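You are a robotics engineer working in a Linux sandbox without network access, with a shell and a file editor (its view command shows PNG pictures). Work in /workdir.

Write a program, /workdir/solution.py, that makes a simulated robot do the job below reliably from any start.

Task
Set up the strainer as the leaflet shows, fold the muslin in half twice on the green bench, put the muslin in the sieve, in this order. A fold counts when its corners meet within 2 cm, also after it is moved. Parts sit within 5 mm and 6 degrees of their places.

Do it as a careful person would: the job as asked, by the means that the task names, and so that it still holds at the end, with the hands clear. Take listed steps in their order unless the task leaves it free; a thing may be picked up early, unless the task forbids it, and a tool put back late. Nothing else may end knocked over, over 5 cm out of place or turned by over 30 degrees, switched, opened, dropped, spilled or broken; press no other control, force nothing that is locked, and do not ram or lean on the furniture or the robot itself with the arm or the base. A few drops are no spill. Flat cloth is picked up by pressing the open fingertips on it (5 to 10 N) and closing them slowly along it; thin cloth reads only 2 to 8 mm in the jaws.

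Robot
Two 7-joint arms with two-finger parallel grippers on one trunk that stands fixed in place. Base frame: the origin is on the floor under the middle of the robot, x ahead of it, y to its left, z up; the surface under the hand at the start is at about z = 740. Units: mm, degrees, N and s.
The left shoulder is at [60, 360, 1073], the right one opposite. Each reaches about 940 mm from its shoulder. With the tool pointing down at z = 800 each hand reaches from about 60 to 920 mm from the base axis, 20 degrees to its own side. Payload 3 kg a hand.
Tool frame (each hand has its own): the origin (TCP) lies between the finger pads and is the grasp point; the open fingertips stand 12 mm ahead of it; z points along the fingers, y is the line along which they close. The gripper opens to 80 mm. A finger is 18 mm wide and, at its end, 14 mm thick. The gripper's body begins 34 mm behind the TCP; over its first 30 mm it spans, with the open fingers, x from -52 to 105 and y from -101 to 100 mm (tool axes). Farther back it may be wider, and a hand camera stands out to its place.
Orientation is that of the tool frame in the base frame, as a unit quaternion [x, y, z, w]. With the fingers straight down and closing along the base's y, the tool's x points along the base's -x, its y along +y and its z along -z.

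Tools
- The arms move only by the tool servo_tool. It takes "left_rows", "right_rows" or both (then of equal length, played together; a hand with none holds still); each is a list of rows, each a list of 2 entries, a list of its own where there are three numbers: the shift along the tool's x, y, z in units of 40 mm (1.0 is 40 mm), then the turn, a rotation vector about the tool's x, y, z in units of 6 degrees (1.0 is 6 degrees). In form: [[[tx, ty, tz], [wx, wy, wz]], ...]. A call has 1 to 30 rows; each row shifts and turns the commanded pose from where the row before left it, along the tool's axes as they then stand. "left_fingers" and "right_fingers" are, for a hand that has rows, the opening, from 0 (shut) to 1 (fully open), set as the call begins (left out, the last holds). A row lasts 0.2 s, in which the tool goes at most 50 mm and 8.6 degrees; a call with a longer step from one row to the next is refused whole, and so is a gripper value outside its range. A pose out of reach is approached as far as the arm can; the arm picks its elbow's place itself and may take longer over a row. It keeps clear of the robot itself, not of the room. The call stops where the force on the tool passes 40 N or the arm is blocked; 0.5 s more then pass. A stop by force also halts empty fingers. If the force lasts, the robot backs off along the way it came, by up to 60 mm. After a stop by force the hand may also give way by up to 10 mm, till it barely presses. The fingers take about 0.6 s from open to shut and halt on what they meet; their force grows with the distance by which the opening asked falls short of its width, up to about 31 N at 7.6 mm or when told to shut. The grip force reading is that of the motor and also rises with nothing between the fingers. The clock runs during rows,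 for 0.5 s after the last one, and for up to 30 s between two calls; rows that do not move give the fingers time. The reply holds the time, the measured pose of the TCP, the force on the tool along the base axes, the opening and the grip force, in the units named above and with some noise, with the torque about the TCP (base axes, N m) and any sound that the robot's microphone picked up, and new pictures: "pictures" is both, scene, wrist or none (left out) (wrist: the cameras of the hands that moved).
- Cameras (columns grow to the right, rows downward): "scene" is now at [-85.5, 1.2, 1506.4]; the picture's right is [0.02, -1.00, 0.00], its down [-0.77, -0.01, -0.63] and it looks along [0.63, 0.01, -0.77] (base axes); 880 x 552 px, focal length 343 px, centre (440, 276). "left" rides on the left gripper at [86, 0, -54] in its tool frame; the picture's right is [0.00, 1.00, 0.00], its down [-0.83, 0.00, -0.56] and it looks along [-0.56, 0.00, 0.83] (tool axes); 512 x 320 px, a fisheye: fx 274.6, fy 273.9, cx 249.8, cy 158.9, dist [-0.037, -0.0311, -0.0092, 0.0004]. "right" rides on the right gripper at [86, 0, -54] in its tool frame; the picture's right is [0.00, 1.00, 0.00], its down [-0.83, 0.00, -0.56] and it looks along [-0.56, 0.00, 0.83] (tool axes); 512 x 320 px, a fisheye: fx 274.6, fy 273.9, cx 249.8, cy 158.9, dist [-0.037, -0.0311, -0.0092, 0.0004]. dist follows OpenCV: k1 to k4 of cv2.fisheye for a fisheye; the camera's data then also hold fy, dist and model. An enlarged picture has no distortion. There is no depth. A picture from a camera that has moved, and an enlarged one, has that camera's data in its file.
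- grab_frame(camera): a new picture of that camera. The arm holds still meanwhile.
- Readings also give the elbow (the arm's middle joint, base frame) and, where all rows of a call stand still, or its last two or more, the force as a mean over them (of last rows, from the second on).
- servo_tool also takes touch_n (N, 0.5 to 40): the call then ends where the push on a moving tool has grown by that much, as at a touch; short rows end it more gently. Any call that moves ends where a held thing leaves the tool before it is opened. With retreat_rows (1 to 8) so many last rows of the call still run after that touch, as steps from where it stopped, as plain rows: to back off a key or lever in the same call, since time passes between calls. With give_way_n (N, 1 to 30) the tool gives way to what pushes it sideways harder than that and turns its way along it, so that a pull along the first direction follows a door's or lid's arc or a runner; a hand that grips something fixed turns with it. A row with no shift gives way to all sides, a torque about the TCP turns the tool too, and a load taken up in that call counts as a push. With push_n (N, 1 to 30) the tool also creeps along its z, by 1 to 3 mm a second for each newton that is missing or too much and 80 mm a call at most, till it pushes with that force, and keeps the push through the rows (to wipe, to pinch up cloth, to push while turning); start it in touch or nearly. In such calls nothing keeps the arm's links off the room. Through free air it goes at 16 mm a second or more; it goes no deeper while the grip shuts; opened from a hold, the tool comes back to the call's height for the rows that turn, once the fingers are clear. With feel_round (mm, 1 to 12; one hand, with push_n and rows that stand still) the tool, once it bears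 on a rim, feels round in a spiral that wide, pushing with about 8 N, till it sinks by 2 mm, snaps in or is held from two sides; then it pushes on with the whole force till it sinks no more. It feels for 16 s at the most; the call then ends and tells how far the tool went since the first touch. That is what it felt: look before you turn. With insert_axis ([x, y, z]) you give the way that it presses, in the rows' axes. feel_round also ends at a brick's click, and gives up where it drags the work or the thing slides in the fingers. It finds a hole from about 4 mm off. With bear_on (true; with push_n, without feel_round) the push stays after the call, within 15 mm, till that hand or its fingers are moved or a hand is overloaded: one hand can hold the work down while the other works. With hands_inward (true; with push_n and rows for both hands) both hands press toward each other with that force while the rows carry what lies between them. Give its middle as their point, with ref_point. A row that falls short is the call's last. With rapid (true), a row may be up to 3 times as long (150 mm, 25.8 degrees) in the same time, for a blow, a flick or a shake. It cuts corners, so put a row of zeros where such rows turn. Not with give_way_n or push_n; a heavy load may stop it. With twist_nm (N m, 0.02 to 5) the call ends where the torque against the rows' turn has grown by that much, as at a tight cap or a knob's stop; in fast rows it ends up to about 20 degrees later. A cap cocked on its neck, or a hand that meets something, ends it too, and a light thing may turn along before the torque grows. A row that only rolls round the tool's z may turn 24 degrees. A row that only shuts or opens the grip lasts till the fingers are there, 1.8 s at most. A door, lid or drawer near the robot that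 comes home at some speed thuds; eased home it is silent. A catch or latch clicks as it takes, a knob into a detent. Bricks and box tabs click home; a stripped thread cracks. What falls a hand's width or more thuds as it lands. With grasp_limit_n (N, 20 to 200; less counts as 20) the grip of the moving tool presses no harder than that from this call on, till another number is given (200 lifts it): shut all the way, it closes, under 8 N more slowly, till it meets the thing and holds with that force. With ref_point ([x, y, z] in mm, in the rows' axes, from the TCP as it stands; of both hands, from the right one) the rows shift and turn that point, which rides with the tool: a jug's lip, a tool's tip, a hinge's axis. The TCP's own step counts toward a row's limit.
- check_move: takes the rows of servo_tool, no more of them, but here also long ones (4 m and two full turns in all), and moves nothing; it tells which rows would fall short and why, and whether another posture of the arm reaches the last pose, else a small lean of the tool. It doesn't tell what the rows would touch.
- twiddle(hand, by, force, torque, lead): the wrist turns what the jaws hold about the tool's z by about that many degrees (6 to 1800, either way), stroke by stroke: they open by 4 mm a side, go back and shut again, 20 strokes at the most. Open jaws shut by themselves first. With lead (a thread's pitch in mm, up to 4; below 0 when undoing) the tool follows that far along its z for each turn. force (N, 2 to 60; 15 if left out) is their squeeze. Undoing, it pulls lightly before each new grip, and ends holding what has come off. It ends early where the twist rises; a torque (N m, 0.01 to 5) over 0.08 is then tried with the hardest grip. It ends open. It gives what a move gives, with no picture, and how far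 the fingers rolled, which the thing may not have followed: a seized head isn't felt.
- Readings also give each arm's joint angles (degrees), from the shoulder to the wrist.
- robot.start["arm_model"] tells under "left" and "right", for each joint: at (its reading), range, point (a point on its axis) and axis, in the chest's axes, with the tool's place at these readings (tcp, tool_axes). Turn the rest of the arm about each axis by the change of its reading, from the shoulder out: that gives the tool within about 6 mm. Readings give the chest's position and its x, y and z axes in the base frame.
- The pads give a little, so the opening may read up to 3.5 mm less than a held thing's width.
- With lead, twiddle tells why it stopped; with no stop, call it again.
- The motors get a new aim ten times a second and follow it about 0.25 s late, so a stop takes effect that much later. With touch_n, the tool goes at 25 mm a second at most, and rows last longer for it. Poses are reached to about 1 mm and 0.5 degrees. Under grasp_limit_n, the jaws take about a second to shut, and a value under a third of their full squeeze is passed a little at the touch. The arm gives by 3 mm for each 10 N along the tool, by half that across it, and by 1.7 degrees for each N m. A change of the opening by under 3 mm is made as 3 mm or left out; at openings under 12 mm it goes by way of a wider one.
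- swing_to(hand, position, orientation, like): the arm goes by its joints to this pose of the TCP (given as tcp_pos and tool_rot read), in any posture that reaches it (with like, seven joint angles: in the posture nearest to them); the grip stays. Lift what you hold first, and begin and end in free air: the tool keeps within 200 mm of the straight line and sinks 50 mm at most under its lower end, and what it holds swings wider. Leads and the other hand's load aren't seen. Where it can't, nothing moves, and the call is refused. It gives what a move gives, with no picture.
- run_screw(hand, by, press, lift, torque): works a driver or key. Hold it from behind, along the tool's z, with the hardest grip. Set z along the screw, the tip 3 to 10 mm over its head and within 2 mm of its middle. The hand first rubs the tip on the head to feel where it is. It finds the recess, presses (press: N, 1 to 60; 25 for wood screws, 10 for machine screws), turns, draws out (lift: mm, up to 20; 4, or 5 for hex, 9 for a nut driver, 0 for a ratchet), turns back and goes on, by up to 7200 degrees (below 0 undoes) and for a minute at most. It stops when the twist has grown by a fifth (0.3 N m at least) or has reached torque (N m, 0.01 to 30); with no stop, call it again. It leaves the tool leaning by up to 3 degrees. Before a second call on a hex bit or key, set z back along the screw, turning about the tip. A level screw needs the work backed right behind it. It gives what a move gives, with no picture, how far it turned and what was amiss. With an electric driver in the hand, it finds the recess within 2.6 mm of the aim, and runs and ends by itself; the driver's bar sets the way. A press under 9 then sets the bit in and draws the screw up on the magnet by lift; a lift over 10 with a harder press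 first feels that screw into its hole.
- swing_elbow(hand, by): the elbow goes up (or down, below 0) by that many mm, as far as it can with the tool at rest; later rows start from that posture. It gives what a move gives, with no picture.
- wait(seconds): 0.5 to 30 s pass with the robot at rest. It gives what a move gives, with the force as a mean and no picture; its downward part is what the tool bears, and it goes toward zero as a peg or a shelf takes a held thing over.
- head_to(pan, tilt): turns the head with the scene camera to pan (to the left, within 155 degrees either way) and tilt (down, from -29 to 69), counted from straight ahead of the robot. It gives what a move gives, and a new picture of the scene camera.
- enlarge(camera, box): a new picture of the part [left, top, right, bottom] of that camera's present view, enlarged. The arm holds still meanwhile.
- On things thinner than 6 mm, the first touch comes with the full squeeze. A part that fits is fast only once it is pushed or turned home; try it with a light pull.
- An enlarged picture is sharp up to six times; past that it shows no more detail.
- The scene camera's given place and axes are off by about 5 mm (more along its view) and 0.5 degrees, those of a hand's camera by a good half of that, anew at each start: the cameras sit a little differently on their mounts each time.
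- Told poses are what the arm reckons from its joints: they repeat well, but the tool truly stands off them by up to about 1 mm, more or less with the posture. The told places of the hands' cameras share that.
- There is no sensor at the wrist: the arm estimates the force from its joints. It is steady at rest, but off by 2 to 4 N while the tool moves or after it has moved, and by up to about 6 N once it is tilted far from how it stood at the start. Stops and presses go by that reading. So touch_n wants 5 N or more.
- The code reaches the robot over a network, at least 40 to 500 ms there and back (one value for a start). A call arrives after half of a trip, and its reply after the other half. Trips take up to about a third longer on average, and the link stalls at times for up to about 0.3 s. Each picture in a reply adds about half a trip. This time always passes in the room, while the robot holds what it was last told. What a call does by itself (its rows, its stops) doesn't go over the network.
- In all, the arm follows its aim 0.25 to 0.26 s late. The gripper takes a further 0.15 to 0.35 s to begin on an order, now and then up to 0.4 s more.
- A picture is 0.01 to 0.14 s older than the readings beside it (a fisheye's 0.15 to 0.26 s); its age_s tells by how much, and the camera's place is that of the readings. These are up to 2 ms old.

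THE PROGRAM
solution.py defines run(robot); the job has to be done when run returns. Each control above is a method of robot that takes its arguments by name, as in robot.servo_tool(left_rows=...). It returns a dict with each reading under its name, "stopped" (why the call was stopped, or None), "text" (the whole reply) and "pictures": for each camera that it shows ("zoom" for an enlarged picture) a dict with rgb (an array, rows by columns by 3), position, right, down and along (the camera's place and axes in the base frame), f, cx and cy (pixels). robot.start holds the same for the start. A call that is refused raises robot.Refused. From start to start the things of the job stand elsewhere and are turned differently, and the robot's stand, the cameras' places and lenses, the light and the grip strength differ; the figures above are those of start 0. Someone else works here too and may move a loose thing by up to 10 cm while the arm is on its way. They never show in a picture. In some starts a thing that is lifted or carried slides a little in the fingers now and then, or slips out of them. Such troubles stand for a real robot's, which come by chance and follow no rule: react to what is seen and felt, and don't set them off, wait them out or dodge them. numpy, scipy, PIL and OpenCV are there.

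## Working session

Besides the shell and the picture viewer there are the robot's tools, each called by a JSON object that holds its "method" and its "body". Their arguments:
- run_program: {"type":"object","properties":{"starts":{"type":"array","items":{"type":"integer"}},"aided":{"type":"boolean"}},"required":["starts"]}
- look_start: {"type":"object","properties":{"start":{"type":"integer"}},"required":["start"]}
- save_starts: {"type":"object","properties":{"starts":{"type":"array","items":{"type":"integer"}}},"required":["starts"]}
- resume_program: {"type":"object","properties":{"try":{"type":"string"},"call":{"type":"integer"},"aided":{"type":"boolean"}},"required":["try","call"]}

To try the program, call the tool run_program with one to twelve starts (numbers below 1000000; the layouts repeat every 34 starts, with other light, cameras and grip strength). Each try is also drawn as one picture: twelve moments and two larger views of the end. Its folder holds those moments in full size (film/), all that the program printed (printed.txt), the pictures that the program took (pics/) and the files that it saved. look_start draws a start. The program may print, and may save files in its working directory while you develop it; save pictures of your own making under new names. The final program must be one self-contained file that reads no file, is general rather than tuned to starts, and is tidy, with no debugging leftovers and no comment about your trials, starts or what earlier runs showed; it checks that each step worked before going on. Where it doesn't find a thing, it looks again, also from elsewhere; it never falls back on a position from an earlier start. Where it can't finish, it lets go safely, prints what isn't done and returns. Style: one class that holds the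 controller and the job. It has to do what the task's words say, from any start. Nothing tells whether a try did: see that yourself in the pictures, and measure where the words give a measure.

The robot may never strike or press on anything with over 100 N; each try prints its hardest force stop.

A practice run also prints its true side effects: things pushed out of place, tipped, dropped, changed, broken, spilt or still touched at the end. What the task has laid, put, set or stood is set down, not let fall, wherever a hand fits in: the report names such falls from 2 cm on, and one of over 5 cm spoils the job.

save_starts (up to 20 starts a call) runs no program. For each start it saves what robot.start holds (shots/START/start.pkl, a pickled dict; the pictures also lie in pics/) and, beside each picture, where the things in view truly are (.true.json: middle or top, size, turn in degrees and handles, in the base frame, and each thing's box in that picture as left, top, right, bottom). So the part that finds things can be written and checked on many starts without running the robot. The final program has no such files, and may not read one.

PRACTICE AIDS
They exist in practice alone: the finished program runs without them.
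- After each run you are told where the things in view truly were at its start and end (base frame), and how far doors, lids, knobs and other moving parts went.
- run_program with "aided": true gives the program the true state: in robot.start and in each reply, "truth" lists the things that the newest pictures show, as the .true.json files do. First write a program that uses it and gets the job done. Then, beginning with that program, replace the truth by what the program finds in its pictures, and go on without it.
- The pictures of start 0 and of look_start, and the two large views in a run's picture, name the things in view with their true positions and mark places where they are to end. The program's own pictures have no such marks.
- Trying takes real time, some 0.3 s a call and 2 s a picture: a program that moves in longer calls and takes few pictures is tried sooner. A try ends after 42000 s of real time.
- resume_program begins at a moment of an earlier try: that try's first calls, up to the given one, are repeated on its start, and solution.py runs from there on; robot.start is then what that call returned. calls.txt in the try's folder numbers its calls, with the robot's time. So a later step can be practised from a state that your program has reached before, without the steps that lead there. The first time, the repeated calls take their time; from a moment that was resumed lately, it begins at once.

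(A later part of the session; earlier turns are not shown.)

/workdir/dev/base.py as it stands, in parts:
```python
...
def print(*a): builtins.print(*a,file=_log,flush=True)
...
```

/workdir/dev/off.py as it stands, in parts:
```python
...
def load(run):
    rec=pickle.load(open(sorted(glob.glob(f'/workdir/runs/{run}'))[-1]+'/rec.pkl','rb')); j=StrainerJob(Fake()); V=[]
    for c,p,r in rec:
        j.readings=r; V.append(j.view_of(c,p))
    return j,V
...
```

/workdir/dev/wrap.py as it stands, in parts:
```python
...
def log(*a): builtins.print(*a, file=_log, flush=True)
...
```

View /workdir/view/a.png

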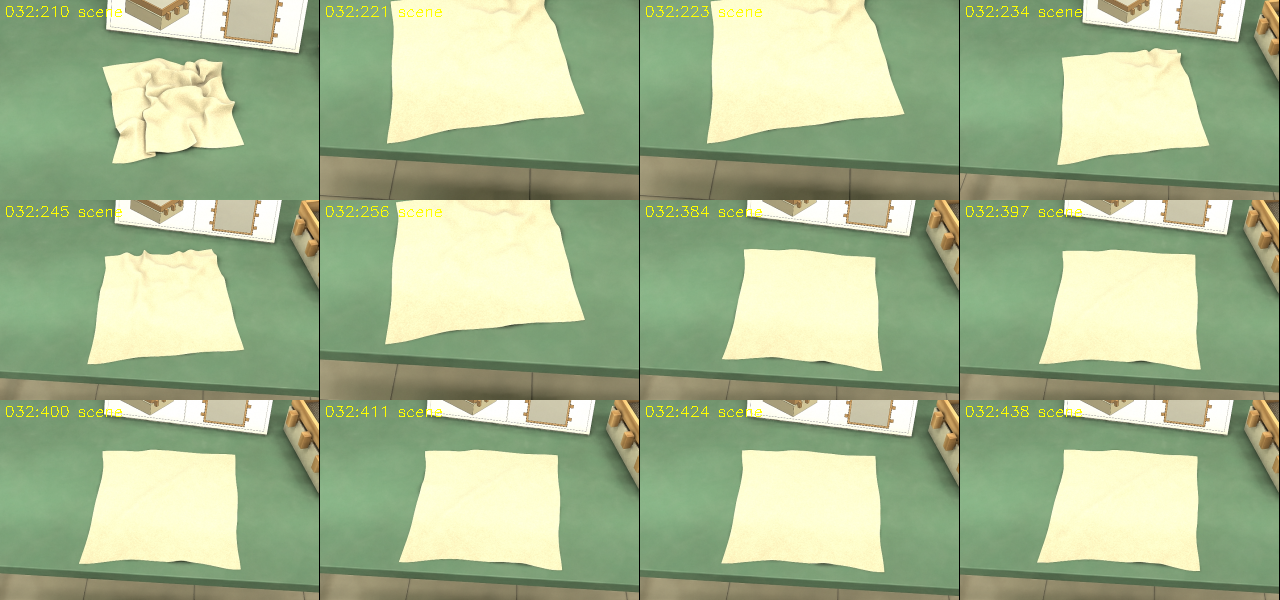

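```bash
cd /workdir; cat dev/off.py | head -30; ls shots | wc -l; cat > /tmp/sat.py <<'E'
import pickle,glob,re,numpy as np,os,cv2
for d in sorted(glob.glob('/workdir/runs/10[89]*')):
    if not os.path.exists(d+'/rec.pkl'): continue
    rec=pickle.load(open(d+'/rec.pkl','rb'))
    c=[int(re.match(r'\[(\d+)',l).group(1)) for l in open(d+'/log.txt') if ' cloth ' in l and ' a0.9' in l]
    out=[]
    for cam,p,r in rec:
        if c and r['call'] in (c[-1],c[-1]-1):
            im=cv2.blur(p['rgb'],(5,5)).astype(float); h,w,_=im.shape
            if r['call']==c[-1]: m=im[int(h*.35):int(h*.65),int(w*.4):int(w*.6)].reshape(-1,3); out.append(np.percentile(m,[50,99],axis=0).round().astype(int).tolist())
            else: m=im[:h//3].reshape(-1,3); out.append(np.percentile(m,99,axis=0).round().astype(int).tolist())
    print(d[-4:],*out)
E
python3 /tmp/sat.py
```

```text
import pickle,json,time,sys,glob
exec(''.join(open(f).read() for f in sorted(glob.glob('/workdir/src/*.py'))))
np.set_printoptions(precision=2,suppress=True,linewidth=200)
class Fake: Refused=KeyError; start={k:v for k,v in pickle.load(open('/workdir/shots/0/start.pkl','rb')).items() if k!='pictures'}
def load(run):
    rec=pickle.load(open(sorted(glob.glob(f'/workdir/runs/{run}'))[-1]+'/rec.pkl','rb')); j=StrainerJob(Fake()); V=[]
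    for c,p,r in rec:
        j.readings=r; V.append(j.view_of(c,p))
    return j,V
def truth(s):
    T=json.load(open(f'/workdir/shots/{s%34}/pics/000_scene.true.json'))['things']; o=[]
    for n,sh,z in (('straining tub',TUB,740),('sieve',SIEVE,740),('wooden bearer',BEARER,759)):
        o+=[part(sh,frame(level(t['centre'],z),turn(UP*t['yaw']))) for t in T if t['name']==n and 'centre' in t]
    return o
def draw(v,things,k=1,edges=True):
    im=cv2.resize(np.ascontiguousarray(v['rgb'][...,::-1]),None,fx=k,fy=k,interpolation=cv2.INTER_CUBIC)
    for t in things:
        P,N,px=outline(v,t,things)
        if not len(P): continue
        o,f=find_edges(v,t['shape']['colour'],P,N,np.maximum(3,4*px))
        for u,w in zip(*project(v,P)): cv2.circle(im,(int((u+.5)*k),int((w+.5)*k)),1,(0,0,255),-1)
        if edges:
            for u,w in zip(*project(v,(P+N*o[:,None])[f])): cv2.circle(im,(int((u+.5)*k),int((w+.5)*k)),1,(255,255,0),-1)
    return im
def tile(ims,cols,name='a'):
    H=max(i.shape[0] for i in ims); W=max(i.shape[1] for i in ims)
    ims=[cv2.copyMakeBorder(i,0,H-i.shape[0],0,W-i.shape[1],0) for i in ims]
    while len(ims)%cols: ims.append(ims[0]*0)
    cv2.imwrite(f'/workdir/view/{name}.png',np.vstack([np.hstack(ims[i:i+cols]) for i in range(0,len(ims),cols)]))
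def state(run):
34
1004 [215, 200, 171] [[194, 175, 135], [201, 181, 140]]
1006 [254, 254, 241] [[234, 222, 185], [243, 231, 193]]
1007 [212, 207, 191] [[191, 181, 151], [197, 186, 156]]
1008 [219, 214, 203] [[187, 178, 153], [193, 184, 158]]
1025 [202, 192, 173] [[178, 165, 134], [184, 170, 139]]
1026 [246, 229, 203] [[220, 198, 158], [227, 204, 163]]
1027 [220, 215, 201] [[198, 187, 159], [204, 193, 163]]
1028 [202, 201, 182] [[175, 169, 139], [182, 176, 145]]
1029 [219, 215, 194] [[196, 187, 154], [202, 192, 158]]
1030 [202, 200, 182] [[175, 168, 140], [182, 174, 145]]
1031 [226, 213, 182] [[208, 188, 146], [213, 193, 150]]
1032 [255, 255, 255] [[255, 254, 209], [255, 255, 215]]
1033 [244, 246, 231] [[215, 211, 178], [222, 217, 183]]
1034 [187, 191, 182] [[163, 162, 140], [169, 167, 145]]
1035 [214, 203, 184] [[187, 171, 140], [196, 179, 147]]
1036 [232, 228, 210] [[206, 196, 164], [213, 202, 169]]
```

```bash
cd /workdir && cat src/15_cloth_vision.py && cat src/90_job.py && cat dev/b.sh && cat dev/off.py
```

```text
def cloth_region(view, grid, allowed, seed, front=0.0):
    """The cells joined to the seed that look like it.

    Paper and plastic are bluer than muslin; the floor before the bench's front is darker.
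    """
    logs = np.log(cv2.GaussianBlur(rgb_at(view, grid), (0, 0), 0.8) + 4)
    blueness = logs[..., 2] - logs[..., 0]
    near = np.linalg.norm(grid - grid[seed], axis=2) < 50
    pale = allowed & (colours_at(view, grid) != GREEN)
    pale &= (grid[..., 0] > front) | (logs[..., 0] > np.median(logs[near & pale, 0]) - 0.3)
    paper = ndimage.binary_opening(pale & (blueness > np.median(blueness[near & pale]) + 0.05), iterations=3)
    pieces, _ = ndimage.label(ndimage.binary_opening(pale & ~paper, iterations=2))
    return ndimage.binary_fill_holes((pieces == pieces[seed]) & (pieces > 0))


def four_corners(points):
    """The largest quadrilateral among the points: near left, near right, far right, far left."""
    hull = points[cv2.convexHull(np.float32(points[:, :2]), returnPoints=False)[:, 0]]
    chords = hull[None] - hull[:, None]
    areas = np.cross(chords[:, :, None], chords[:, None])[..., 2]
    i, j = np.unravel_index(np.ptp(areas, axis=2).argmax(), areas.shape[:2])
    corners = hull[[i, areas[i, j].argmin(), j, areas[i, j].argmax()]]
    return max((np.roll(corners, k, 0) for k in range(4)), key=lambda corners: (corners * SQUARE).sum())


def sticking_out(points, corners):
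    """How far the points reach beyond the quadrilateral."""
    outward = np.cross(unit(np.roll(corners, -1, 0) - corners), UP)
    return ((points[:, None] - corners) * outward).sum(2).max()


def oblong(middle, size, yaw=0.0):
    return place(frame(level(middle), turn(UP * yaw)), SQUARE * [*size, 0])


def yaw_of(corners, size=(1, 1)):
    """The turn of the oblong of this size that fits the corners best."""
    model = SQUARE * [*size, 0]
    return bearing([(model * corners).sum(), np.cross(model, corners)[:, 2].sum()])


def misshape(corners, size):
    """How far the corners lie from those of an oblong of this size."""
    return np.linalg.norm(corners - oblong(corners.mean(0), size, yaw_of(corners, size)), axis=1).max()

    # ------------------------------------------------------------ the whole job

    def get_bearings(self):
        self.move({hand: [at_height(self.pose(hand), 1120), PARKED[hand]] for hand in HANDS})
        self.overview = self.look("scene")
        self.find_bench()
        view = self.zoom(*self.area)
        self.tub, self.sieve, self.bearers = None, None, []
        self.find_tub(view)
        self.sieve = next(iter(self.search(view, SIEVE, 1)), None)
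        self.bearers = self.search(view, BEARER, len(NOTCHES))
        self.map_the_rest(view)
        self.calibrate(view)
        return True

    def let_go(self):
        """Set down what is still held, open the fingers and raise the hands."""
        if self.load and self.opening(self.load["hand"]) > 4:
            hand, origin = self.load["hand"], self.load["origin"]
            try:
                if span(self.pose(hand)[:3, 3], self.tool_for(origin, 0)[:3, 3]) > 15:
                    self.carry(origin, 25)
                self.move({hand: self.tool_for(origin, -3)}, touch_n=6)
            except RuntimeError as error:
                print(f"While setting a part down: {error}")
            self.load["thing"]["pose"] = self.pose(hand) @ self.load["held"]
            self.release(hand, self.opening(hand))
        if self.load:
            self.load["thing"].update(lost=True, pose=self.pose(self.load["hand"]) @ self.load["held"])
            self.load = None
        for hand in HANDS:
            elbow = self.readings[hand + "_elbow"]
            if elbow[0] < 0 and elbow[2] < shoulder(hand)[2] + 150:
                self.raise_elbow(hand)
        holding = [hand for hand in HANDS if self.front and 1 < self.opening(hand) < 14]
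        if holding:
            middle = np.mean([self.pose(hand)[:3, 3] for hand in holding], axis=0)
            if middle[2] > BENCH + 50:
                self.shift(holding, level(self.work_place() - middle, 0), step=20)
                self.shift(holding, UP * (BENCH + 40 - middle[2]), step=20)
            self.set_fingers(holding, 40)
        low = [hand for hand in HANDS if self.pose(hand)[2, 3] < BENCH + 200]
        if low:
            self.move({hand: leaned_in(hand, shifted(self.pose(hand), UP * 90)) for hand in low}, step=20)

    def repeat(self, step, rounds):
        """Run a step, recovering from what goes wrong. Tells whether it came to report its work as done."""
        for _ in range(rounds):
            try:
                if step():
                    return True
            except self.mishaps as error:
                print(f"Setback: {error}")
                with suppress(*self.mishaps):
                    self.let_go()
        return False

    def run(self):
        stages = [("find the things", self.get_bearings, 3),
                  ("set up the strainer", self.build_step, 30),
                  ("find the bench's edge", self.feel_front, 3),
                  ("fold the muslin twice and put it in the sieve", self.muslin_step, 30),
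                  ("see the muslin lie folded in the sieve", self.inspect, 2)]
        while stages and self.repeat(*stages[0][1:]):
            stages.pop(0)
        for hand in HANDS:
            with suppress(*self.mishaps):
                self.park([hand])
        print("Not done: " + "; ".join(stage[0] for stage in stages) if stages else "The job is done.")


def run(robot):
    StrainerJob(robot).run()
#!/bin/bash
# build: b.sh [dev parts...]; no argument = clean program
cd /workdir; cat src/*.py > build.py; cp build.py solution.py
if [ $# -gt 0 ]; then cat dev/wrap.py >> solution.py; for p in "$@"; do cat dev/$p.py >> solution.py; done; fi
python3 -m py_compile solution.py
python3 dev/lint.py
import pickle,json,time,sys,glob
exec(''.join(open(f).read() for f in sorted(glob.glob('/workdir/src/*.py'))))
np.set_printoptions(precision=2,suppress=True,linewidth=200)
class Fake: Refused=KeyError; start={k:v for k,v in pickle.load(open('/workdir/shots/0/start.pkl','rb')).items() if k!='pictures'}
def load(run):
    rec=pickle.load(open(sorted(glob.glob(f'/workdir/runs/{run}'))[-1]+'/rec.pkl','rb')); j=StrainerJob(Fake()); V=[]
    for c,p,r in rec:
        j.readings=r; V.append(j.view_of(c,p))
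    return j,V
def truth(s):
    T=json.load(open(f'/workdir/shots/{s%34}/pics/000_scene.true.json'))['things']; o=[]
    for n,sh,z in (('straining tub',TUB,740),('sieve',SIEVE,740),('wooden bearer',BEARER,759)):
        o+=[part(sh,frame(level(t['centre'],z),turn(UP*t['yaw']))) for t in T if t['name']==n and 'centre' in t]
    return o
def draw(v,things,k=1,edges=True):
    im=cv2.resize(np.ascontiguousarray(v['rgb'][...,::-1]),None,fx=k,fy=k,interpolation=cv2.INTER_CUBIC)
    for t in things:
        P,N,px=outline(v,t,things)
        if not len(P): continue
        o,f=find_edges(v,t['shape']['colour'],P,N,np.maximum(3,4*px))
        for u,w in zip(*project(v,P)): cv2.circle(im,(int((u+.5)*k),int((w+.5)*k)),1,(0,0,255),-1)
        if edges:
            for u,w in zip(*project(v,(P+N*o[:,None])[f])): cv2.circle(im,(int((u+.5)*k),int((w+.5)*k)),1,(255,255,0),-1)
    return im
def tile(ims,cols,name='a'):
    H=max(i.shape[0] for i in ims); W=max(i.shape[1] for i in ims)
    ims=[cv2.copyMakeBorder(i,0,H-i.shape[0],0,W-i.shape[1],0) for i in ims]
    while len(ims)%cols: ims.append(ims[0]*0)
    cv2.imwrite(f'/workdir/view/{name}.png',np.vstack([np.hstack(ims[i:i+cols]) for i in range(0,len(ims),cols)]))
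def state(run):
    j,V=load(run); st=pickle.load(open(sorted(glob.glob(f'/workdir/runs/{run}'))[-1]+'/state.pkl','rb'))
    for k in MOUNT: j.mounts[k][:]=st['mounts'][k]
    for k in ('area','front','cloth_map','tall_map'): setattr(j,k,st[k])
    j.overview=V[0]; j.poses=st['poses']; return j,V
def cols(v): return np.uint8([[0,120,0],[150,220,230],[0,80,200],[200,0,0],[0,0,0]])[v['colours']]
def maps(j): return np.uint8(np.dstack([j.cloth_map*255,j.cloth_map*255,j.tall_map*255]))[::-1,::-1]
```

```bash
cd /workdir && cat src/40_muslin.py; grep -n "def rgb_at" -A8 src/10_head.py; ls runs | tail -30
```

```text
    # ------------------------------------------------------------ the muslin

    def feel_front(self):
        """Find the bench's front edge with a light touch of the fingers."""
        start = tip_pose((self.area[0, 0] - 18, 0), -12, 0)
        self.travel({"right": shifted(start, UP * 60)}, opening=0)
        self.move({"right": start}, step=20)
        if not self.shift(["right"], [50, 0, 0], step=3, touch_n=5):
            raise RuntimeError("the bench's edge was not felt")
        self.front = self.pose("right")[0, 3] + 9
        self.move({"right": [start, shifted(start, UP * 80)]})
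        return True

    def trace_cloth(self, low, high, inside):
        """Map the muslin within a rectangle from the head, given a point of it; gives its corners."""
        view = self.zoom(low, high)
        grid = ground_grid(low, high, 1.5, BENCH + 2)
        in_sight = np.isinf(cast(view, grid.reshape(-1, 3), self.things())[0]).reshape(grid.shape[:2])
        region = cloth_region(view, grid, in_sight, tuple(((inside - low)[:2] / 1.5).astype(int)), self.front)
        if not region.any():
            raise RuntimeError("the muslin is not to be seen")
        self.cloth = {"points": grid[region], "area": region.sum() * 1.5 ** 2,
                      "inner": grid[np.round(ndimage.distance_transform_edt(region)) == 12],
                      "outer": grid[(np.round(ndimage.distance_transform_edt(~region)) == 14)
                                    & (colours_at(view, grid) == GREEN) & (grid[..., 0] > self.front)]}
        return four_corners(grid[region] - UP * 2)

    def see_cloth(self):
        if not self.cloth_map.any():
            raise RuntimeError("the muslin is not to be seen")
        points = MAP[self.cloth_map]
        depth = ndimage.distance_transform_edt(self.cloth_map)[self.cloth_map]
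        return self.trace_cloth(points.min(0) - 60, points.max(0) + 60, points[depth.argmax()])

    def folded_to(self, corners, size):
        """Whether the muslin has this size, with no layer standing out by 2 cm."""
        return misshape(corners, size) < 25 and sticking_out(self.cloth["points"], corners) < 20

    def overhang(self, y):
        points = self.cloth["points"]
        return self.front - points[np.abs(points[:, 1] - y) < 9, 0].min(initial=np.inf)

    def see_cloth_again(self, hand):
        """See that the muslin under the hand lies as it did."""
        view = self.look(hand)
        for ring, wrong in (("inner", GREEN), ("outer", CREAM)):
            points = self.cloth[ring]
            points = points[np.linalg.norm(points - level(self.pose(hand)[:3, 3]), axis=1) < 130]
            points = points[np.isinf(cast(view, points, view["hand"])[0])]
            low, high = (colours_at(view, points + UP * z) for z in (0, 25))
            if ((low == wrong) & (high == wrong)).sum() > 0.35 * (low != UNSEEN).sum() + 10:
                raise RuntimeError("the muslin is not where it was seen")

    def come_to_cloth(self, goals, opening):
        """Bring the hands close over their goals and look once more."""
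        self.travel({hand: shifted(goal, UP * 90) for hand, goal in goals.items()}, opening=opening)
        self.move({hand: shifted(goal, UP * 25) for hand, goal in goals.items()}, step=30, settle=1)
        for hand in goals:
            self.see_cloth_again(hand)

    def feel_cloth(self, hands, most=14.0):
        if any(not 1.2 < self.opening(hand) < most for hand in hands):
            raise RuntimeError("the muslin is not in the jaws as it should be")

    def work_place(self, y=35.0):
        """The middle of the place where the muslin is folded: at this y if the strainer leaves room."""
        tub = place(self.tub["pose"], SQUARE * 250)
        return np.array([max(self.front, 335) + 178, max(tub[:, 1].max() + 265, y), BENCH])

    def drag_poses(self, hand, strokes):
        """Poses of the shut fingertips along the first of the strokes for which they have room."""
        heights = self.heights(12, cloth=False)
        for stroke, lean, yaw in product(strokes, (0, 15), (60, 30, 0, 90, -30, 120, -60, 150)):
            poses = [leaned_in(hand, tip_pose(point, 0, -yaw * SIDE[hand], heading(120) * lean))
                     for point in np.linspace(*stroke, 4)]
            if all(in_reach(hand, pose) and headroom(heights, place(pose, BODY)) > 5 for pose in poses):
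                return poses
        return []

    def drag(self, left_strokes, right_strokes):
        """Press a fingertip of each hand on the muslin and slide it; one alone where they would meet."""
        left, right = self.drag_poses("left", left_strokes), self.drag_poses("right", right_strokes)
        if any(min(span(a[:3, 3], b[:3, 3]), span(wrist(a), wrist(b))) < 230 for a, b in zip(left, right)):
            right = []
        paths = {hand: path for hand, path in zip(HANDS, (left, right)) if path}
        if not paths:
            raise RuntimeError("there is no room for a hand at the muslin")
        for hand in paths:
            self.swing_in(hand, tool_pose([600, 200 * SIDE[hand], 960], -45 * SIDE[hand]))
        self.come_to_cloth({hand: path[0] for hand, path in paths.items()}, 0)
        self.move({hand: shifted(path[0], UP * 5) for hand, path in paths.items()}, step=12)
        self.set_fingers(paths, 0, push_n=5)
        self.move({hand: shifted(path[-1], UP * (self.pose(hand)[2, 3] - path[0][2, 3]))
                   for hand, path in paths.items()}, step=8, push_n=5)
        self.shift(paths, UP * 90, step=25)

    def spread(self, corners):
        """Draw the next two corners to their places in the open square."""
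        inward = unit(unit(np.roll(corners, 1, 0) - corners) + unit(np.roll(corners, -1, 0) - corners))
        places = oblong(self.work_place(), OPEN)
        self.drag(*([(corners[i] + inset * inward[i], places[i] - inset * unit(SQUARE[i]))
                     for inset in (22, 45, 70, 100, 130)] for i in next(self.pulls)))

    def fold_once(self, corners):
        """Pinch the muslin up by its middle line and lay it down doubled, one end over the edge."""
        middle, yaw = corners.mean(0), bearing(corners[2:].mean(0) - corners[:2].mean(0))
        along, across, _ = ((self.cloth["points"] - middle) @ turn(UP * yaw)).T
        bulge = along[np.abs(across) < 20].mean()
        middle = middle + bulge * heading(yaw) + 2 * heading(yaw - 90)
        pair = partial(hand_pair, np.clip((middle[0] - 595) / 5, 0, 12))
        self.travel({"left": leaned_in("left", tip_pose(middle + [200, 200, 0], 200, -120)),
                     "right": pair(middle, 200, 60)["right"]})
        self.come_to_cloth(pair(middle, 0, yaw), 56)
        self.move(pair(middle, 6, yaw), step=12)
        self.set_fingers(HANDS, 56, rows=6, push_n=8)
        self.set_fingers(HANDS, 0, push_n=8)
        self.set_fingers(HANDS, 0, rows=2)
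        self.feel_cloth(HANDS, most=3.1)
        lane = self.work_place(np.interp(self.front, (425, 460), (35, -40)))[1]
        end = np.array([self.front - self.ledge + (CLOTH + bulge) / 2, lane + 58, 0])
        self.move(in_step([pair(middle, 165, yaw), pair(end - 200 * LEFT, 165)]), step=20)
        self.move(in_step([pair(end - 200 * (1 - share) * LEFT, height, 0, 13.6 * share)
                           for share, height in laying_arc(148, 10)]), step=15)
        self.move(in_step([pair(end, 10, 0, 15)] * 4 + [pair(end + 60 * LEFT, 16, 0, 15)]),
                  opening=40, step=10)
        self.shift(HANDS, UP * 130, step=25)

    def slide_strip(self, corners):
        """Bring the doubled muslin's end back over the edge by its crease, where the layers cannot part."""
        along = unit(corners[2:].sum(0) - corners[:2].sum(0))
        marks = [(300, -11, 0), (30, -11, 0)]
        goal = level((self.front - self.ledge + (corners[0] - corners[1]) @ along, self.work_place()[1] + 78))
        far, near = zip(place(frame(corners[0], turn(UP * bearing(along))), marks), goal + marks)
        self.drag([far], [near])

    def scoop(self, spot, inset, layers, onward):
        """Slip a finger in from the right under the layers that overhang the bench, and take them onward.

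        The flatter the pad, the better it lifts them, but a near bench leaves the arm little room.
        """
        beside = spot - (inset + 24) * LEFT
        self.swing_in("right", tool_pose([520, 100, 980], 90))
        self.move({"right": [tip_pose((500, spot[1] + 80), 68, 90), scoop_pose(beside, -6, 45, 10, 80)]},
                  opening=80, settle=1)
        self.see_cloth_again("right")
        for tilt in range(45, 24, -2):
            dip = min(80 * np.sin(np.radians(tilt)) - 10, 35)
            under = [scoop_pose(point, -6, height, tilt, 80)
                     for point, height in ((beside, 20), (beside, -dip), (spot, -dip))]
            raised, shut = scoop_pose(spot, -3, 0, tilt, 80), scoop_pose(spot, -1, 7, tilt - 3)
            if self.can_follow("right", [*under, raised, shut, *onward]):
                break
        else:
            raise RuntimeError("there is no room for the hand before the bench")
        self.move({"right": under[0]}, step=12)
        if self.move({"right": under[1:]}, step=12, touch_n=15):
            raise RuntimeError("the hand met something before the bench")
        self.move({"right": raised}, step=6)
        for opening in (68, 56, 44, 32, 20):
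            closing = scoop_pose(spot, -2, 6 - opening / 14, tilt - 3, opening)
            self.move({"right": [self.pose("right"), closing]}, opening=opening)
        self.move({"right": shut}, opening=0, settle=4)
        if self.opening("right") < layers * LAYER:
            self.set_fingers(["right"], 80)
            self.ledge = min(self.ledge + 8, OVERHANG + 16)
            raise RuntimeError("not all layers of the muslin are in the jaws")
        self.move({"right": onward}, step=15)
        self.feel_cloth(["right"])

    def fold_again(self, corners):
        """Take the overhanging end over to the far end, so low that its curl keeps the corners up."""
        spot = level((self.front, corners[1, 1] + END_GRIP))
        skew = np.clip(0.2 * (corners[[1, 2], 0].sum() - corners[[0, 3], 0].sum()), -8, 8)
        hem = self.front - corners[1, 0] - 2
        way = corners[2] - hem * AHEAD + (END_GRIP + 3) * heading(90 + skew) - spot
        flip = [tip_pose(spot + share * way, height, 90 + share * skew, (lean, -9 * share ** 0.5, 0))
                for share, height, lean in FOLDING_OVER]
        self.scoop(spot, END_GRIP, 2, [leaned_in("right", pose, reach=REACH - 4) for pose in flip])
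        self.set_fingers(["right"], 38, rows=5)
        self.shift(["right"], UP * 130, step=25)

    def push_round(self, middle):
        """Push the packet with the fingers' flanks, curving toward the robot, till it overhangs."""
        course = self.open_side
        behind = 5 - ((self.cloth["points"] - middle) @ heading(course)).min()
        path = [pushing_pose(middle, behind + 18, course)]
        while path[-1][0, 3] > self.front + CLOTH / 2 - 12:
            path.append(pushing_pose(middle, CLOTH / 4, course))
            course += np.clip(wrap(177 - course), -2.5, 2.5)
            middle = middle + 5 * heading(course)
        self.come_to_cloth({"left": path[0]}, 80)
        self.move({"left": shifted(path[0], UP * 3)}, step=12)
        self.set_fingers(["left"], 80, push_n=4)
        self.move({"left": path[::2] + path[-1:]}, step=4.5, push_n=4)
        self.open_side = course
        inside = level((self.front + 40, middle[1]))
        for _ in range(4):
            corners = self.trace_cloth(inside - [100, 130, 0], inside + [20, 130, 0], inside)
            missing = self.ledge + 4 - self.overhang(corners[1, 1] + CORNER_GRIP)
            if missing < 2:
                break
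            self.shift(["left"], -AHEAD * min(missing, 12), step=4, push_n=4)
        self.move({"left": [shifted(self.pose("left"), by) for by in ([1, 0, 4], [15, 0, 8], [15, 0, 120])]})

    def ways_into_sieve(self):
        """Paths that lay the hanging packet on the mesh along a diagonal, lowest corner first."""
        mesh = place(self.sieve["pose"], UP * MESH)
        heights = self.heights(10, self.sieve)
        ways = []
        for yaw, side in product(bearing(self.sieve["pose"][:3, 0]) + np.arange(0, 360, 90), (1, -1)):
            end = mesh + 75 * heading(yaw + side * (90 + HANG))
            yaw -= 4 * (1 + side)
            course = heading(yaw + side * (90 + HANG))
            way = [hanging_pose(end - short * course, mesh[2] - BENCH + above, yaw, roll, side, lean * course)
                   for short, above, roll, lean in LAYING_IN]
            strain = max(stretch_of("right", pose) for pose in way) - (REACH - 25)
            way = [leaned_in("right", pose, 20) for pose in way]
            if all(in_reach("right", pose) for pose in way):
                cramped = min(headroom(heights, place(pose, BODY)) for pose in way) < 0
                twist = abs(wrist_turn("right", way[0]) - 60)
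                ways.append((1000 * cramped - 40 * side + max(strain, 0) + twist / 9, way))
        return [way for _, way in sorted(ways, key=lambda way: way[0])]

    def lay_in_sieve(self, spot):
        """Take the packet by its open side, next to its four corners, and lay it on the mesh."""
        lift = [hanging_pose(spot + ahead * heading(HANG), height, 90, roll, 1, lean * AHEAD)
                for ahead, height, roll, lean in LIFTING_OFF]
        self.scoop(spot, CORNER_GRIP, 4, lift)
        way = next((way for way in self.ways_into_sieve() if self.can_follow("right", way)), None)
        if way is None:
            raise RuntimeError("the sieve is out of reach")
        hem = place(np.linalg.inv(way[0]), way[0][:3, 3] + lattice((-50, 50), (-50, 50), (-200, -200), 25))
        route = self.route("right", way[0], self.heights(0), hem, 10)
        self.move({"right": [leaned_in("right", pose, reach=REACH - 3) for pose in route]}, step=25, settle=3)
        self.feel_cloth(["right"])
        self.move({"right": way[1:]}, step=15)
        self.set_fingers(["right"], 36, rows=5)
        self.shift(["right"], UP * 130, step=15)

    def muslin_step(self):
        """Make the move that the look of the muslin calls for. Tells whether that laid it in the sieve."""
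        if not self.build_step():
            return False
        corners = self.see_cloth()
        middle, yaw = corners.mean(0), yaw_of(corners)
        if self.folded_to(corners, PACKET):
            self.open_side += wrap(yaw - self.open_side, 90)
            spot = level((self.front, corners[1, 1] + CORNER_GRIP))
            if abs(wrap(180 - self.open_side)) < 20 and self.overhang(spot[1]) > self.ledge - 3:
                self.lay_in_sieve(spot)
                return True
            self.push_round(middle)
        elif self.folded_to(corners, STRIP):
            if abs(yaw) < 12 and -6 < self.front - self.ledge - corners[1, 0] < 14:
                self.fold_again(corners)
            else:
                self.slide_strip(corners)
        elif misshape(corners, OPEN) < 9 and abs(yaw) < 8 and span(middle, self.work_place()) < 20:
            self.fold_once(corners)
        else:
            self.spread(corners)
        return False

    def inspect(self):
        """See from all round that the muslin lies folded on the mesh, and that the strainer still stands."""
        grid = place(self.sieve["pose"], ground_grid((-107, -107), (107, 107), 1.5, MESH + 3))
        points = grid.reshape(-1, 3)
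        votes = np.zeros(len(points))
        for view in self.look_round({"right": place(self.sieve["pose"], UP * 20)}):
            depth = cast(view, points, [self.sieve] + view["hand"])[0]
            in_sight = depth > np.linalg.norm(points - camera_pose(view)[:3, 3], axis=1)
            in_sight &= colours_at(view, points) != UNSEEN
            light = ndimage.minimum_filter(rgb_at(view, grid)[..., 0], 3).ravel()
            votes += in_sight * np.sign(light - 0.7 * np.percentile(light[in_sight], 75))
        pale = votes.reshape(grid.shape[:2]) > 0
        packet = grid[ndimage.binary_opening(pale, np.ones((3, 3)), iterations=3)]
        if len(packet) < 100 or misshape(four_corners(packet * [1, 1, 0] + UP * BENCH), PACKET) > 30:
            raise RuntimeError("the muslin does not lie neatly in the sieve")
        return self.build_step()
272:def rgb_at(view, points):
273-    column, row = project(view, points)
274-    return cv2.remap(view["smooth"], np.float32(column), np.float32(row), cv2.INTER_LINEAR)
275-
276-
277-def ground_grid(low, high, cell, z=BENCH):
278-    """Points of a level rectangle: the first index runs along x, the second along y."""
279-    x, y = np.mgrid[low[0]:high[0]:cell, low[1]:high[1]:cell]
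280-    return np.dstack([x, y, np.full(x.shape, z)])
103_start232
104_start232
105_start232
106_start232
107_start234
107_start235
107_start236
107_start238
107_start239
107_start263
108_start1003
108_start1004
108_start1005
108_start1006
108_start1007
108_start1008
108_start1023
108_start1024
108_start1025
108_start1026
109_start1027
109_start1028
109_start1029
109_start1030
109_start1031
109_start1032
109_start1033
109_start1034
109_start1035
109_start1036
```

```bash
cd /workdir && sed -n 225,285p src/10_head.py; grep -n "def view_of" -A28 src/20_room.py; tail -40 runs/109_start1032/printed.txt | cut -c1-200
```

```text
        boxes += [(-12, 12, s * (opening / 2 - 1), s * (opening / 2 + 22), -40, TIP + 3),
                  (-18, 18, s * (opening / 2 + 5), s * (opening / 2 + 60), -60, -5)]
    return {"boxes": corners_of(boxes), "tones": np.full(len(boxes), OTHER)}


# The origin lies in the middle of the foot; that of a bearer in the middle of its bar.
TUB, SIEVE = tub_shape(), sieve_shape()
BEARER, TOPPLED = bearer_shape(BAR, BLOCK), bearer_shape(BLOCK, BAR)

# How far a pose may be off (shift, turn): resting flat, free, in the jaws, on a camera's mount.
FLAT = np.array([30, 30, 0.05, 0.01, 0.01, 10.0])
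FREE = np.array([30, 30, 15, 6, 6, 10.0])
HELD = np.array([20, 0.7, 8, 1.5, 6, 0.4])
MOUNT = {"scene": np.array([5, 5, 9, 0.5, 0.5, 0.5]),
         "left": np.array([3, 3, 5, 0.3, 0.3, 0.3]),
         "right": np.array([3, 3, 5, 0.3, 0.3, 0.3])}


def part(shape, pose, freedom=FLAT):
    return {"shape": shape, "pose": pose, "freedom": freedom, "match": 0.0}


# ---------------------------------------------------------------- pictures

def camera_pose(view):
    return view["told"] @ frame(view["mount"][:3], turn(view["mount"][3:]))


def project(view, points):
    """Pixel columns and rows of base-frame points; -1 for those out of sight."""
    x, y, z = np.moveaxis(place(np.linalg.inv(camera_pose(view)), points), -1, 0)
    radius = np.hypot(x, y) + 1e-9
    angle = np.arctan2(radius, z)
    if view.get("dist") is None:
        scale, seen = 1 / np.maximum(z, 1e-3), z > 0
    else:
        scale = angle * np.polyval([*view["dist"][::-1], 1], angle ** 2) / radius
        seen = angle < 0.95
    return (np.where(seen, view["cx"] + view["f"] * scale * x, -1),
            np.where(seen, view["cy"] + view.get("fy", view["f"]) * scale * y, -1))


def colours_at(view, points):
    column, row = project(view, points)
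    return ndimage.map_coordinates(view["colours"], [row, column], order=0, cval=UNSEEN)


def rgb_at(view, points):
    column, row = project(view, points)
    return cv2.remap(view["smooth"], np.float32(column), np.float32(row), cv2.INTER_LINEAR)


def ground_grid(low, high, cell, z=BENCH):
    """Points of a level rectangle: the first index runs along x, the second along y."""
    x, y = np.mgrid[low[0]:high[0]:cell, low[1]:high[1]:cell]
    return np.dstack([x, y, np.full(x.shape, z)])


def cast(view, points, things):
    """Distance from the camera to the first of the things toward each point, and its colour."""
    eye = camera_pose(view)[:3, 3]
327:    def view_of(self, camera, picture):
328-        """A picture with its camera's place and the colour of each pixel."""
329-        smooth = cv2.GaussianBlur(np.float32(picture["rgb"]), (0, 0), 0.7)
330-        logs = np.log(smooth + 4)
331-        tint = logs[..., ::2] - logs[..., 1:2]
332-        green = (tint.sum(2) < -0.35) & (tint[..., 0] < -0.1) & (tint[..., 1] < -0.05)
333-        if green.mean() > 0.02:
334-            self.bench_tints[camera] = np.median(tint[green], 0)
335-        if camera not in self.bench_tints:
336-            raise RuntimeError("the green bench is not in view")
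337-        tint -= self.bench_tints[camera]
338-        colours = TINT_COLOURS[((TINTS ** 2).sum(1) - 2 * tint @ TINTS.T).argmin(2)]
339-        colours[smooth.max(2) < 14] = UNSEEN
340-        axes = Rotation.from_matrix(np.transpose([picture[k] for k in ("right", "down", "along")]))
341-        view = dict(picture, camera=camera, mount=self.mounts[camera], hand=[], smooth=smooth,
342-                    told=frame(picture["position"], axes.as_matrix()), colours=colours)
343-        if camera in HANDS:
344-            view["hand"] = [part(hand_shape(self.opening(camera)), self.pose(camera))]
345-        else:
346-            colours[self.arms_mask(view) & ndimage.binary_opening(colours == CREAM, iterations=2)] = UNSEEN
347-        return view
348-
349-    def look(self, camera):
350-        return self.view_of(camera, self.robot.grab_frame(camera=camera)["pictures"][camera])
351-
352-    def zoom(self, low, high):
353-        """The head's enlarged view of a rectangle of the bench and what stands on it."""
354-        corners = list(product(*zip(low[:2], high[:2]), (BENCH, BENCH + 90)))
355-        columns, rows = project(self.overview, corners)
```

```bash
cd /workdir && ls runs/109_start1032 | head; wc runs/109_start1032/printed.txt; cat dev/sum.sh dev/lg.sh; cat dev/wrap.py dev/full.py | head -80
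```

```text
calls.txt
film
film.png
log.txt
pics
printed.txt
rec.pkl
solution.py
state.pkl
0 0 0 runs/109_start1032/printed.txt
#!/bin/bash
/workdir/dev/lg.sh "$1" " take |  rub 2.0|STOP| a0.[5-9][0-9] m|front|END|held|jaws .[345]\.[0-9]\]|jaws .2.[0-4](, 2.[0-6])?\]|overhang 2|inspect .$|inspect 1.$|is done" | sed -E 's/cloth \S+/cloth/'
#!/bin/bash
# lg.sh [run prefix] [grep -v pattern]
cd /workdir; p=${1:-$(ls runs | tail -1 | cut -c1-3)}
for d in runs/$p*; do echo "== $d"; grep -Ev "survey|mounts${2:+|$2}" $d/log.txt | uniq -f2 | awk "NR<25" | sed -E "s,; the commanded pose.*,,; s,found .[^]]*. .[^]]*. m[0-9.]*,found," | cut -c1-150; done


# ======== development wrapper ========
import builtins, pickle, time, traceback
np.set_printoptions(precision=1, suppress=True, linewidth=200)
_log = open('log.txt', 'a')
def log(*a): builtins.print(*a, file=_log, flush=True)
def desc(t):
    P = t['pose']; e = Rotation.from_matrix(P[:3, :3]).as_euler('ZYX', degrees=True)
    return f"{P[:3,3]} {e} m{t['match']:.2f}"
def trace(j, save=True):
    """log the job's steps"""
    j.rec = []
    def hook(name, before=None, after=None):
        f = getattr(j, name)
        def g(*a, **k):
            if before: before(*a, **k)
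            r = f(*a, **k)
            if after: after(r, *a, **k)
            return r
        setattr(j, name, g)
    j.hook = hook; j.calls = 0; j.truth = []
    class R:
        Refused = j.robot.Refused
        def __init__(s, r): s.r = r; s.start = r.start
        def __getattr__(s, n):
            def f(**k):
                j.calls += 1; r = getattr(s.r, n)(**k)
                if r.get('truth') and r.get('pictures'): j.truth = r['truth']['things'] if isinstance(r['truth'], dict) else r['truth']
                if r.get('stopped') and 'asked' not in r['stopped']: L('STOP', r['stopped'][:120])
                for key in r:
                    if not any(x in key for x in ('tcp_pos','tool_rot','ft_','opening','grip_force','joint','elbow','chest','head','truth','pictures','text','stopped','time_s','mean force','taken','stops so far','times;','allow a turn','every row','hardest press','would fall')): L('EXTRA', key, r[key])
                return r
            return f
    j.robot = R(j.robot)
    def L(*a): log(f"[{j.calls} {j.readings['time_s']:.0f}s]", *a)
    j.L = L
    globals()['print'] = lambda *a: L('PRINT', *a)
    if save: hook('view_of', before=lambda c, p: j.rec.append((c, p, dict({k: v for k, v in j.readings.items() if k not in ('pictures', 'arm_model')}, call=j.calls, truth=j.truth))))
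    hook('calibrate', after=lambda r, v: L('mounts', {k: m.round(2).tolist() for k, m in j.mounts.items()}, desc(j.tub)))
    hook('survey', after=lambda r: L('survey', *[f"{t['pose'][:3,3].round().astype(int)}{t['match']:.2f}" for t in j.things()]))
    hook('take', before=lambda p: L('take', p['hand'][0], p['thing']['shape']['name'], *p['thing']['pose'][:3, 3].round().astype(int), 'g', int(p['hold'][0, 3]), round(turn_vector(relative(p['hold'], p['come']))[0]), p['spot'][:2, 3] if 'spot' in p else ''))
    hook('tip_up', before=lambda p: L('tip up', p['hand'], p['tool'][:3, 3], p['side']))
    hook('hunt', before=lambda v, s: L('hunt', *[x.round() for x in s]), after=lambda r, *a: L('  found', *[('TOPPLED ' if t['shape'] is TOPPLED else '') + desc(t) for t in [j.sieve, j.bearers[-1]]]))
    def held(r, *a, **k):
        D = j.load['held'] @ j.load['hold']
        if np.abs(D[:3, 3]).max() > 3.5 or np.abs(turn_vector(D)).max() > 3 or j.load['thing']['match'] < .6: L('  held', D[:3, 3], turn_vector(D))
    hook('see_load', after=held)
    hook('rub_in', before=lambda g, s: L('  rub', s, relative(g, j.load['thing']['pose'])[:3, 3], turn_vector(relative(g, j.load['thing']['pose']))))
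    hook('confirm_seat', after=lambda r, h, t, s: (t.get('seat') is None or off_by(t, j.tub['pose'] @ s)>3) and L('  seated' if t.get('seat') is not None else '  NOT seated', desc(dict(t, pose=relative(j.tub['pose'] @ s, t['pose'])))))
    ms=misshape
    def ins(*a): globals()['misshape']=lambda c,s:(L('inspect',round(ms(c,s))),ms(c,s))[1]
    hook('inspect',before=ins)
    def cl(r):
        m = [t for t in j.truth if t['name'] == 'muslin' and 'own_corners' in t]
        I = lambda v: str(np.round(v).astype(int).tolist()).replace(' ', '')
        L('cloth', I(r[:, :2]), f"a{j.cloth['area'] / CLOTH ** 2:.2f} m{min(misshape(r,s) for s in (OPEN,STRIP,PACKET)):.0f} s{sticking_out(j.cloth['points'],r):.0f}", 'T ' + I(np.array(m[0]['own_corners']) - [0, 0, 740]) if m else '')
    hook('see_cloth', after=cl)
    hook('lay_in_sieve', before=lambda r: L('  overhang', round(j.overhang(r[1]))))
    hook('raise_elbow', before=lambda h: L('  raise elbow', h, np.round(j.readings[h+'_joint angles'])))
    def posture(r, goals, o):
        for h in goals:
            q=np.round(j.readings[h+'_joint angles']).astype(int)
            if abs(q[2])>100 or abs(q[4])>75: L('  posture', h, j.pose(h)[:2,3].round(), q)
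    hook('come_to_cloth', after=posture)
    hook('feel_front', after=lambda r: L('front', j.front, j.area[0, 0]))
    hook('feel_cloth', before=lambda hs, *a, **k: L('  jaws', [j.opening(h) for h in hs], *([np.round(j.readings['right_elbow'])] if j.readings['right_elbow'][0] < -50 else [])))
def dump(j):
    pickle.dump(j.rec, open('rec.pkl', 'wb'))
    pickle.dump({k: getattr(j, k) for k in ('mounts', 'area', 'front', 'cloth_map', 'tall_map')} | {'poses': [t['pose'] for t in j.things()]}, open('state.pkl', 'wb'))
def run(robot):
    j=StrainerJob(robot); trace(j)
    try:
        j.run(); j.zoom_on(j.sieve['pose'][:3,3],170); j.L('END')
    except Exception: log(*[l for l in traceback.format_exc().splitlines() if "^" not in l][-3:])
    finally: dump(j)
```

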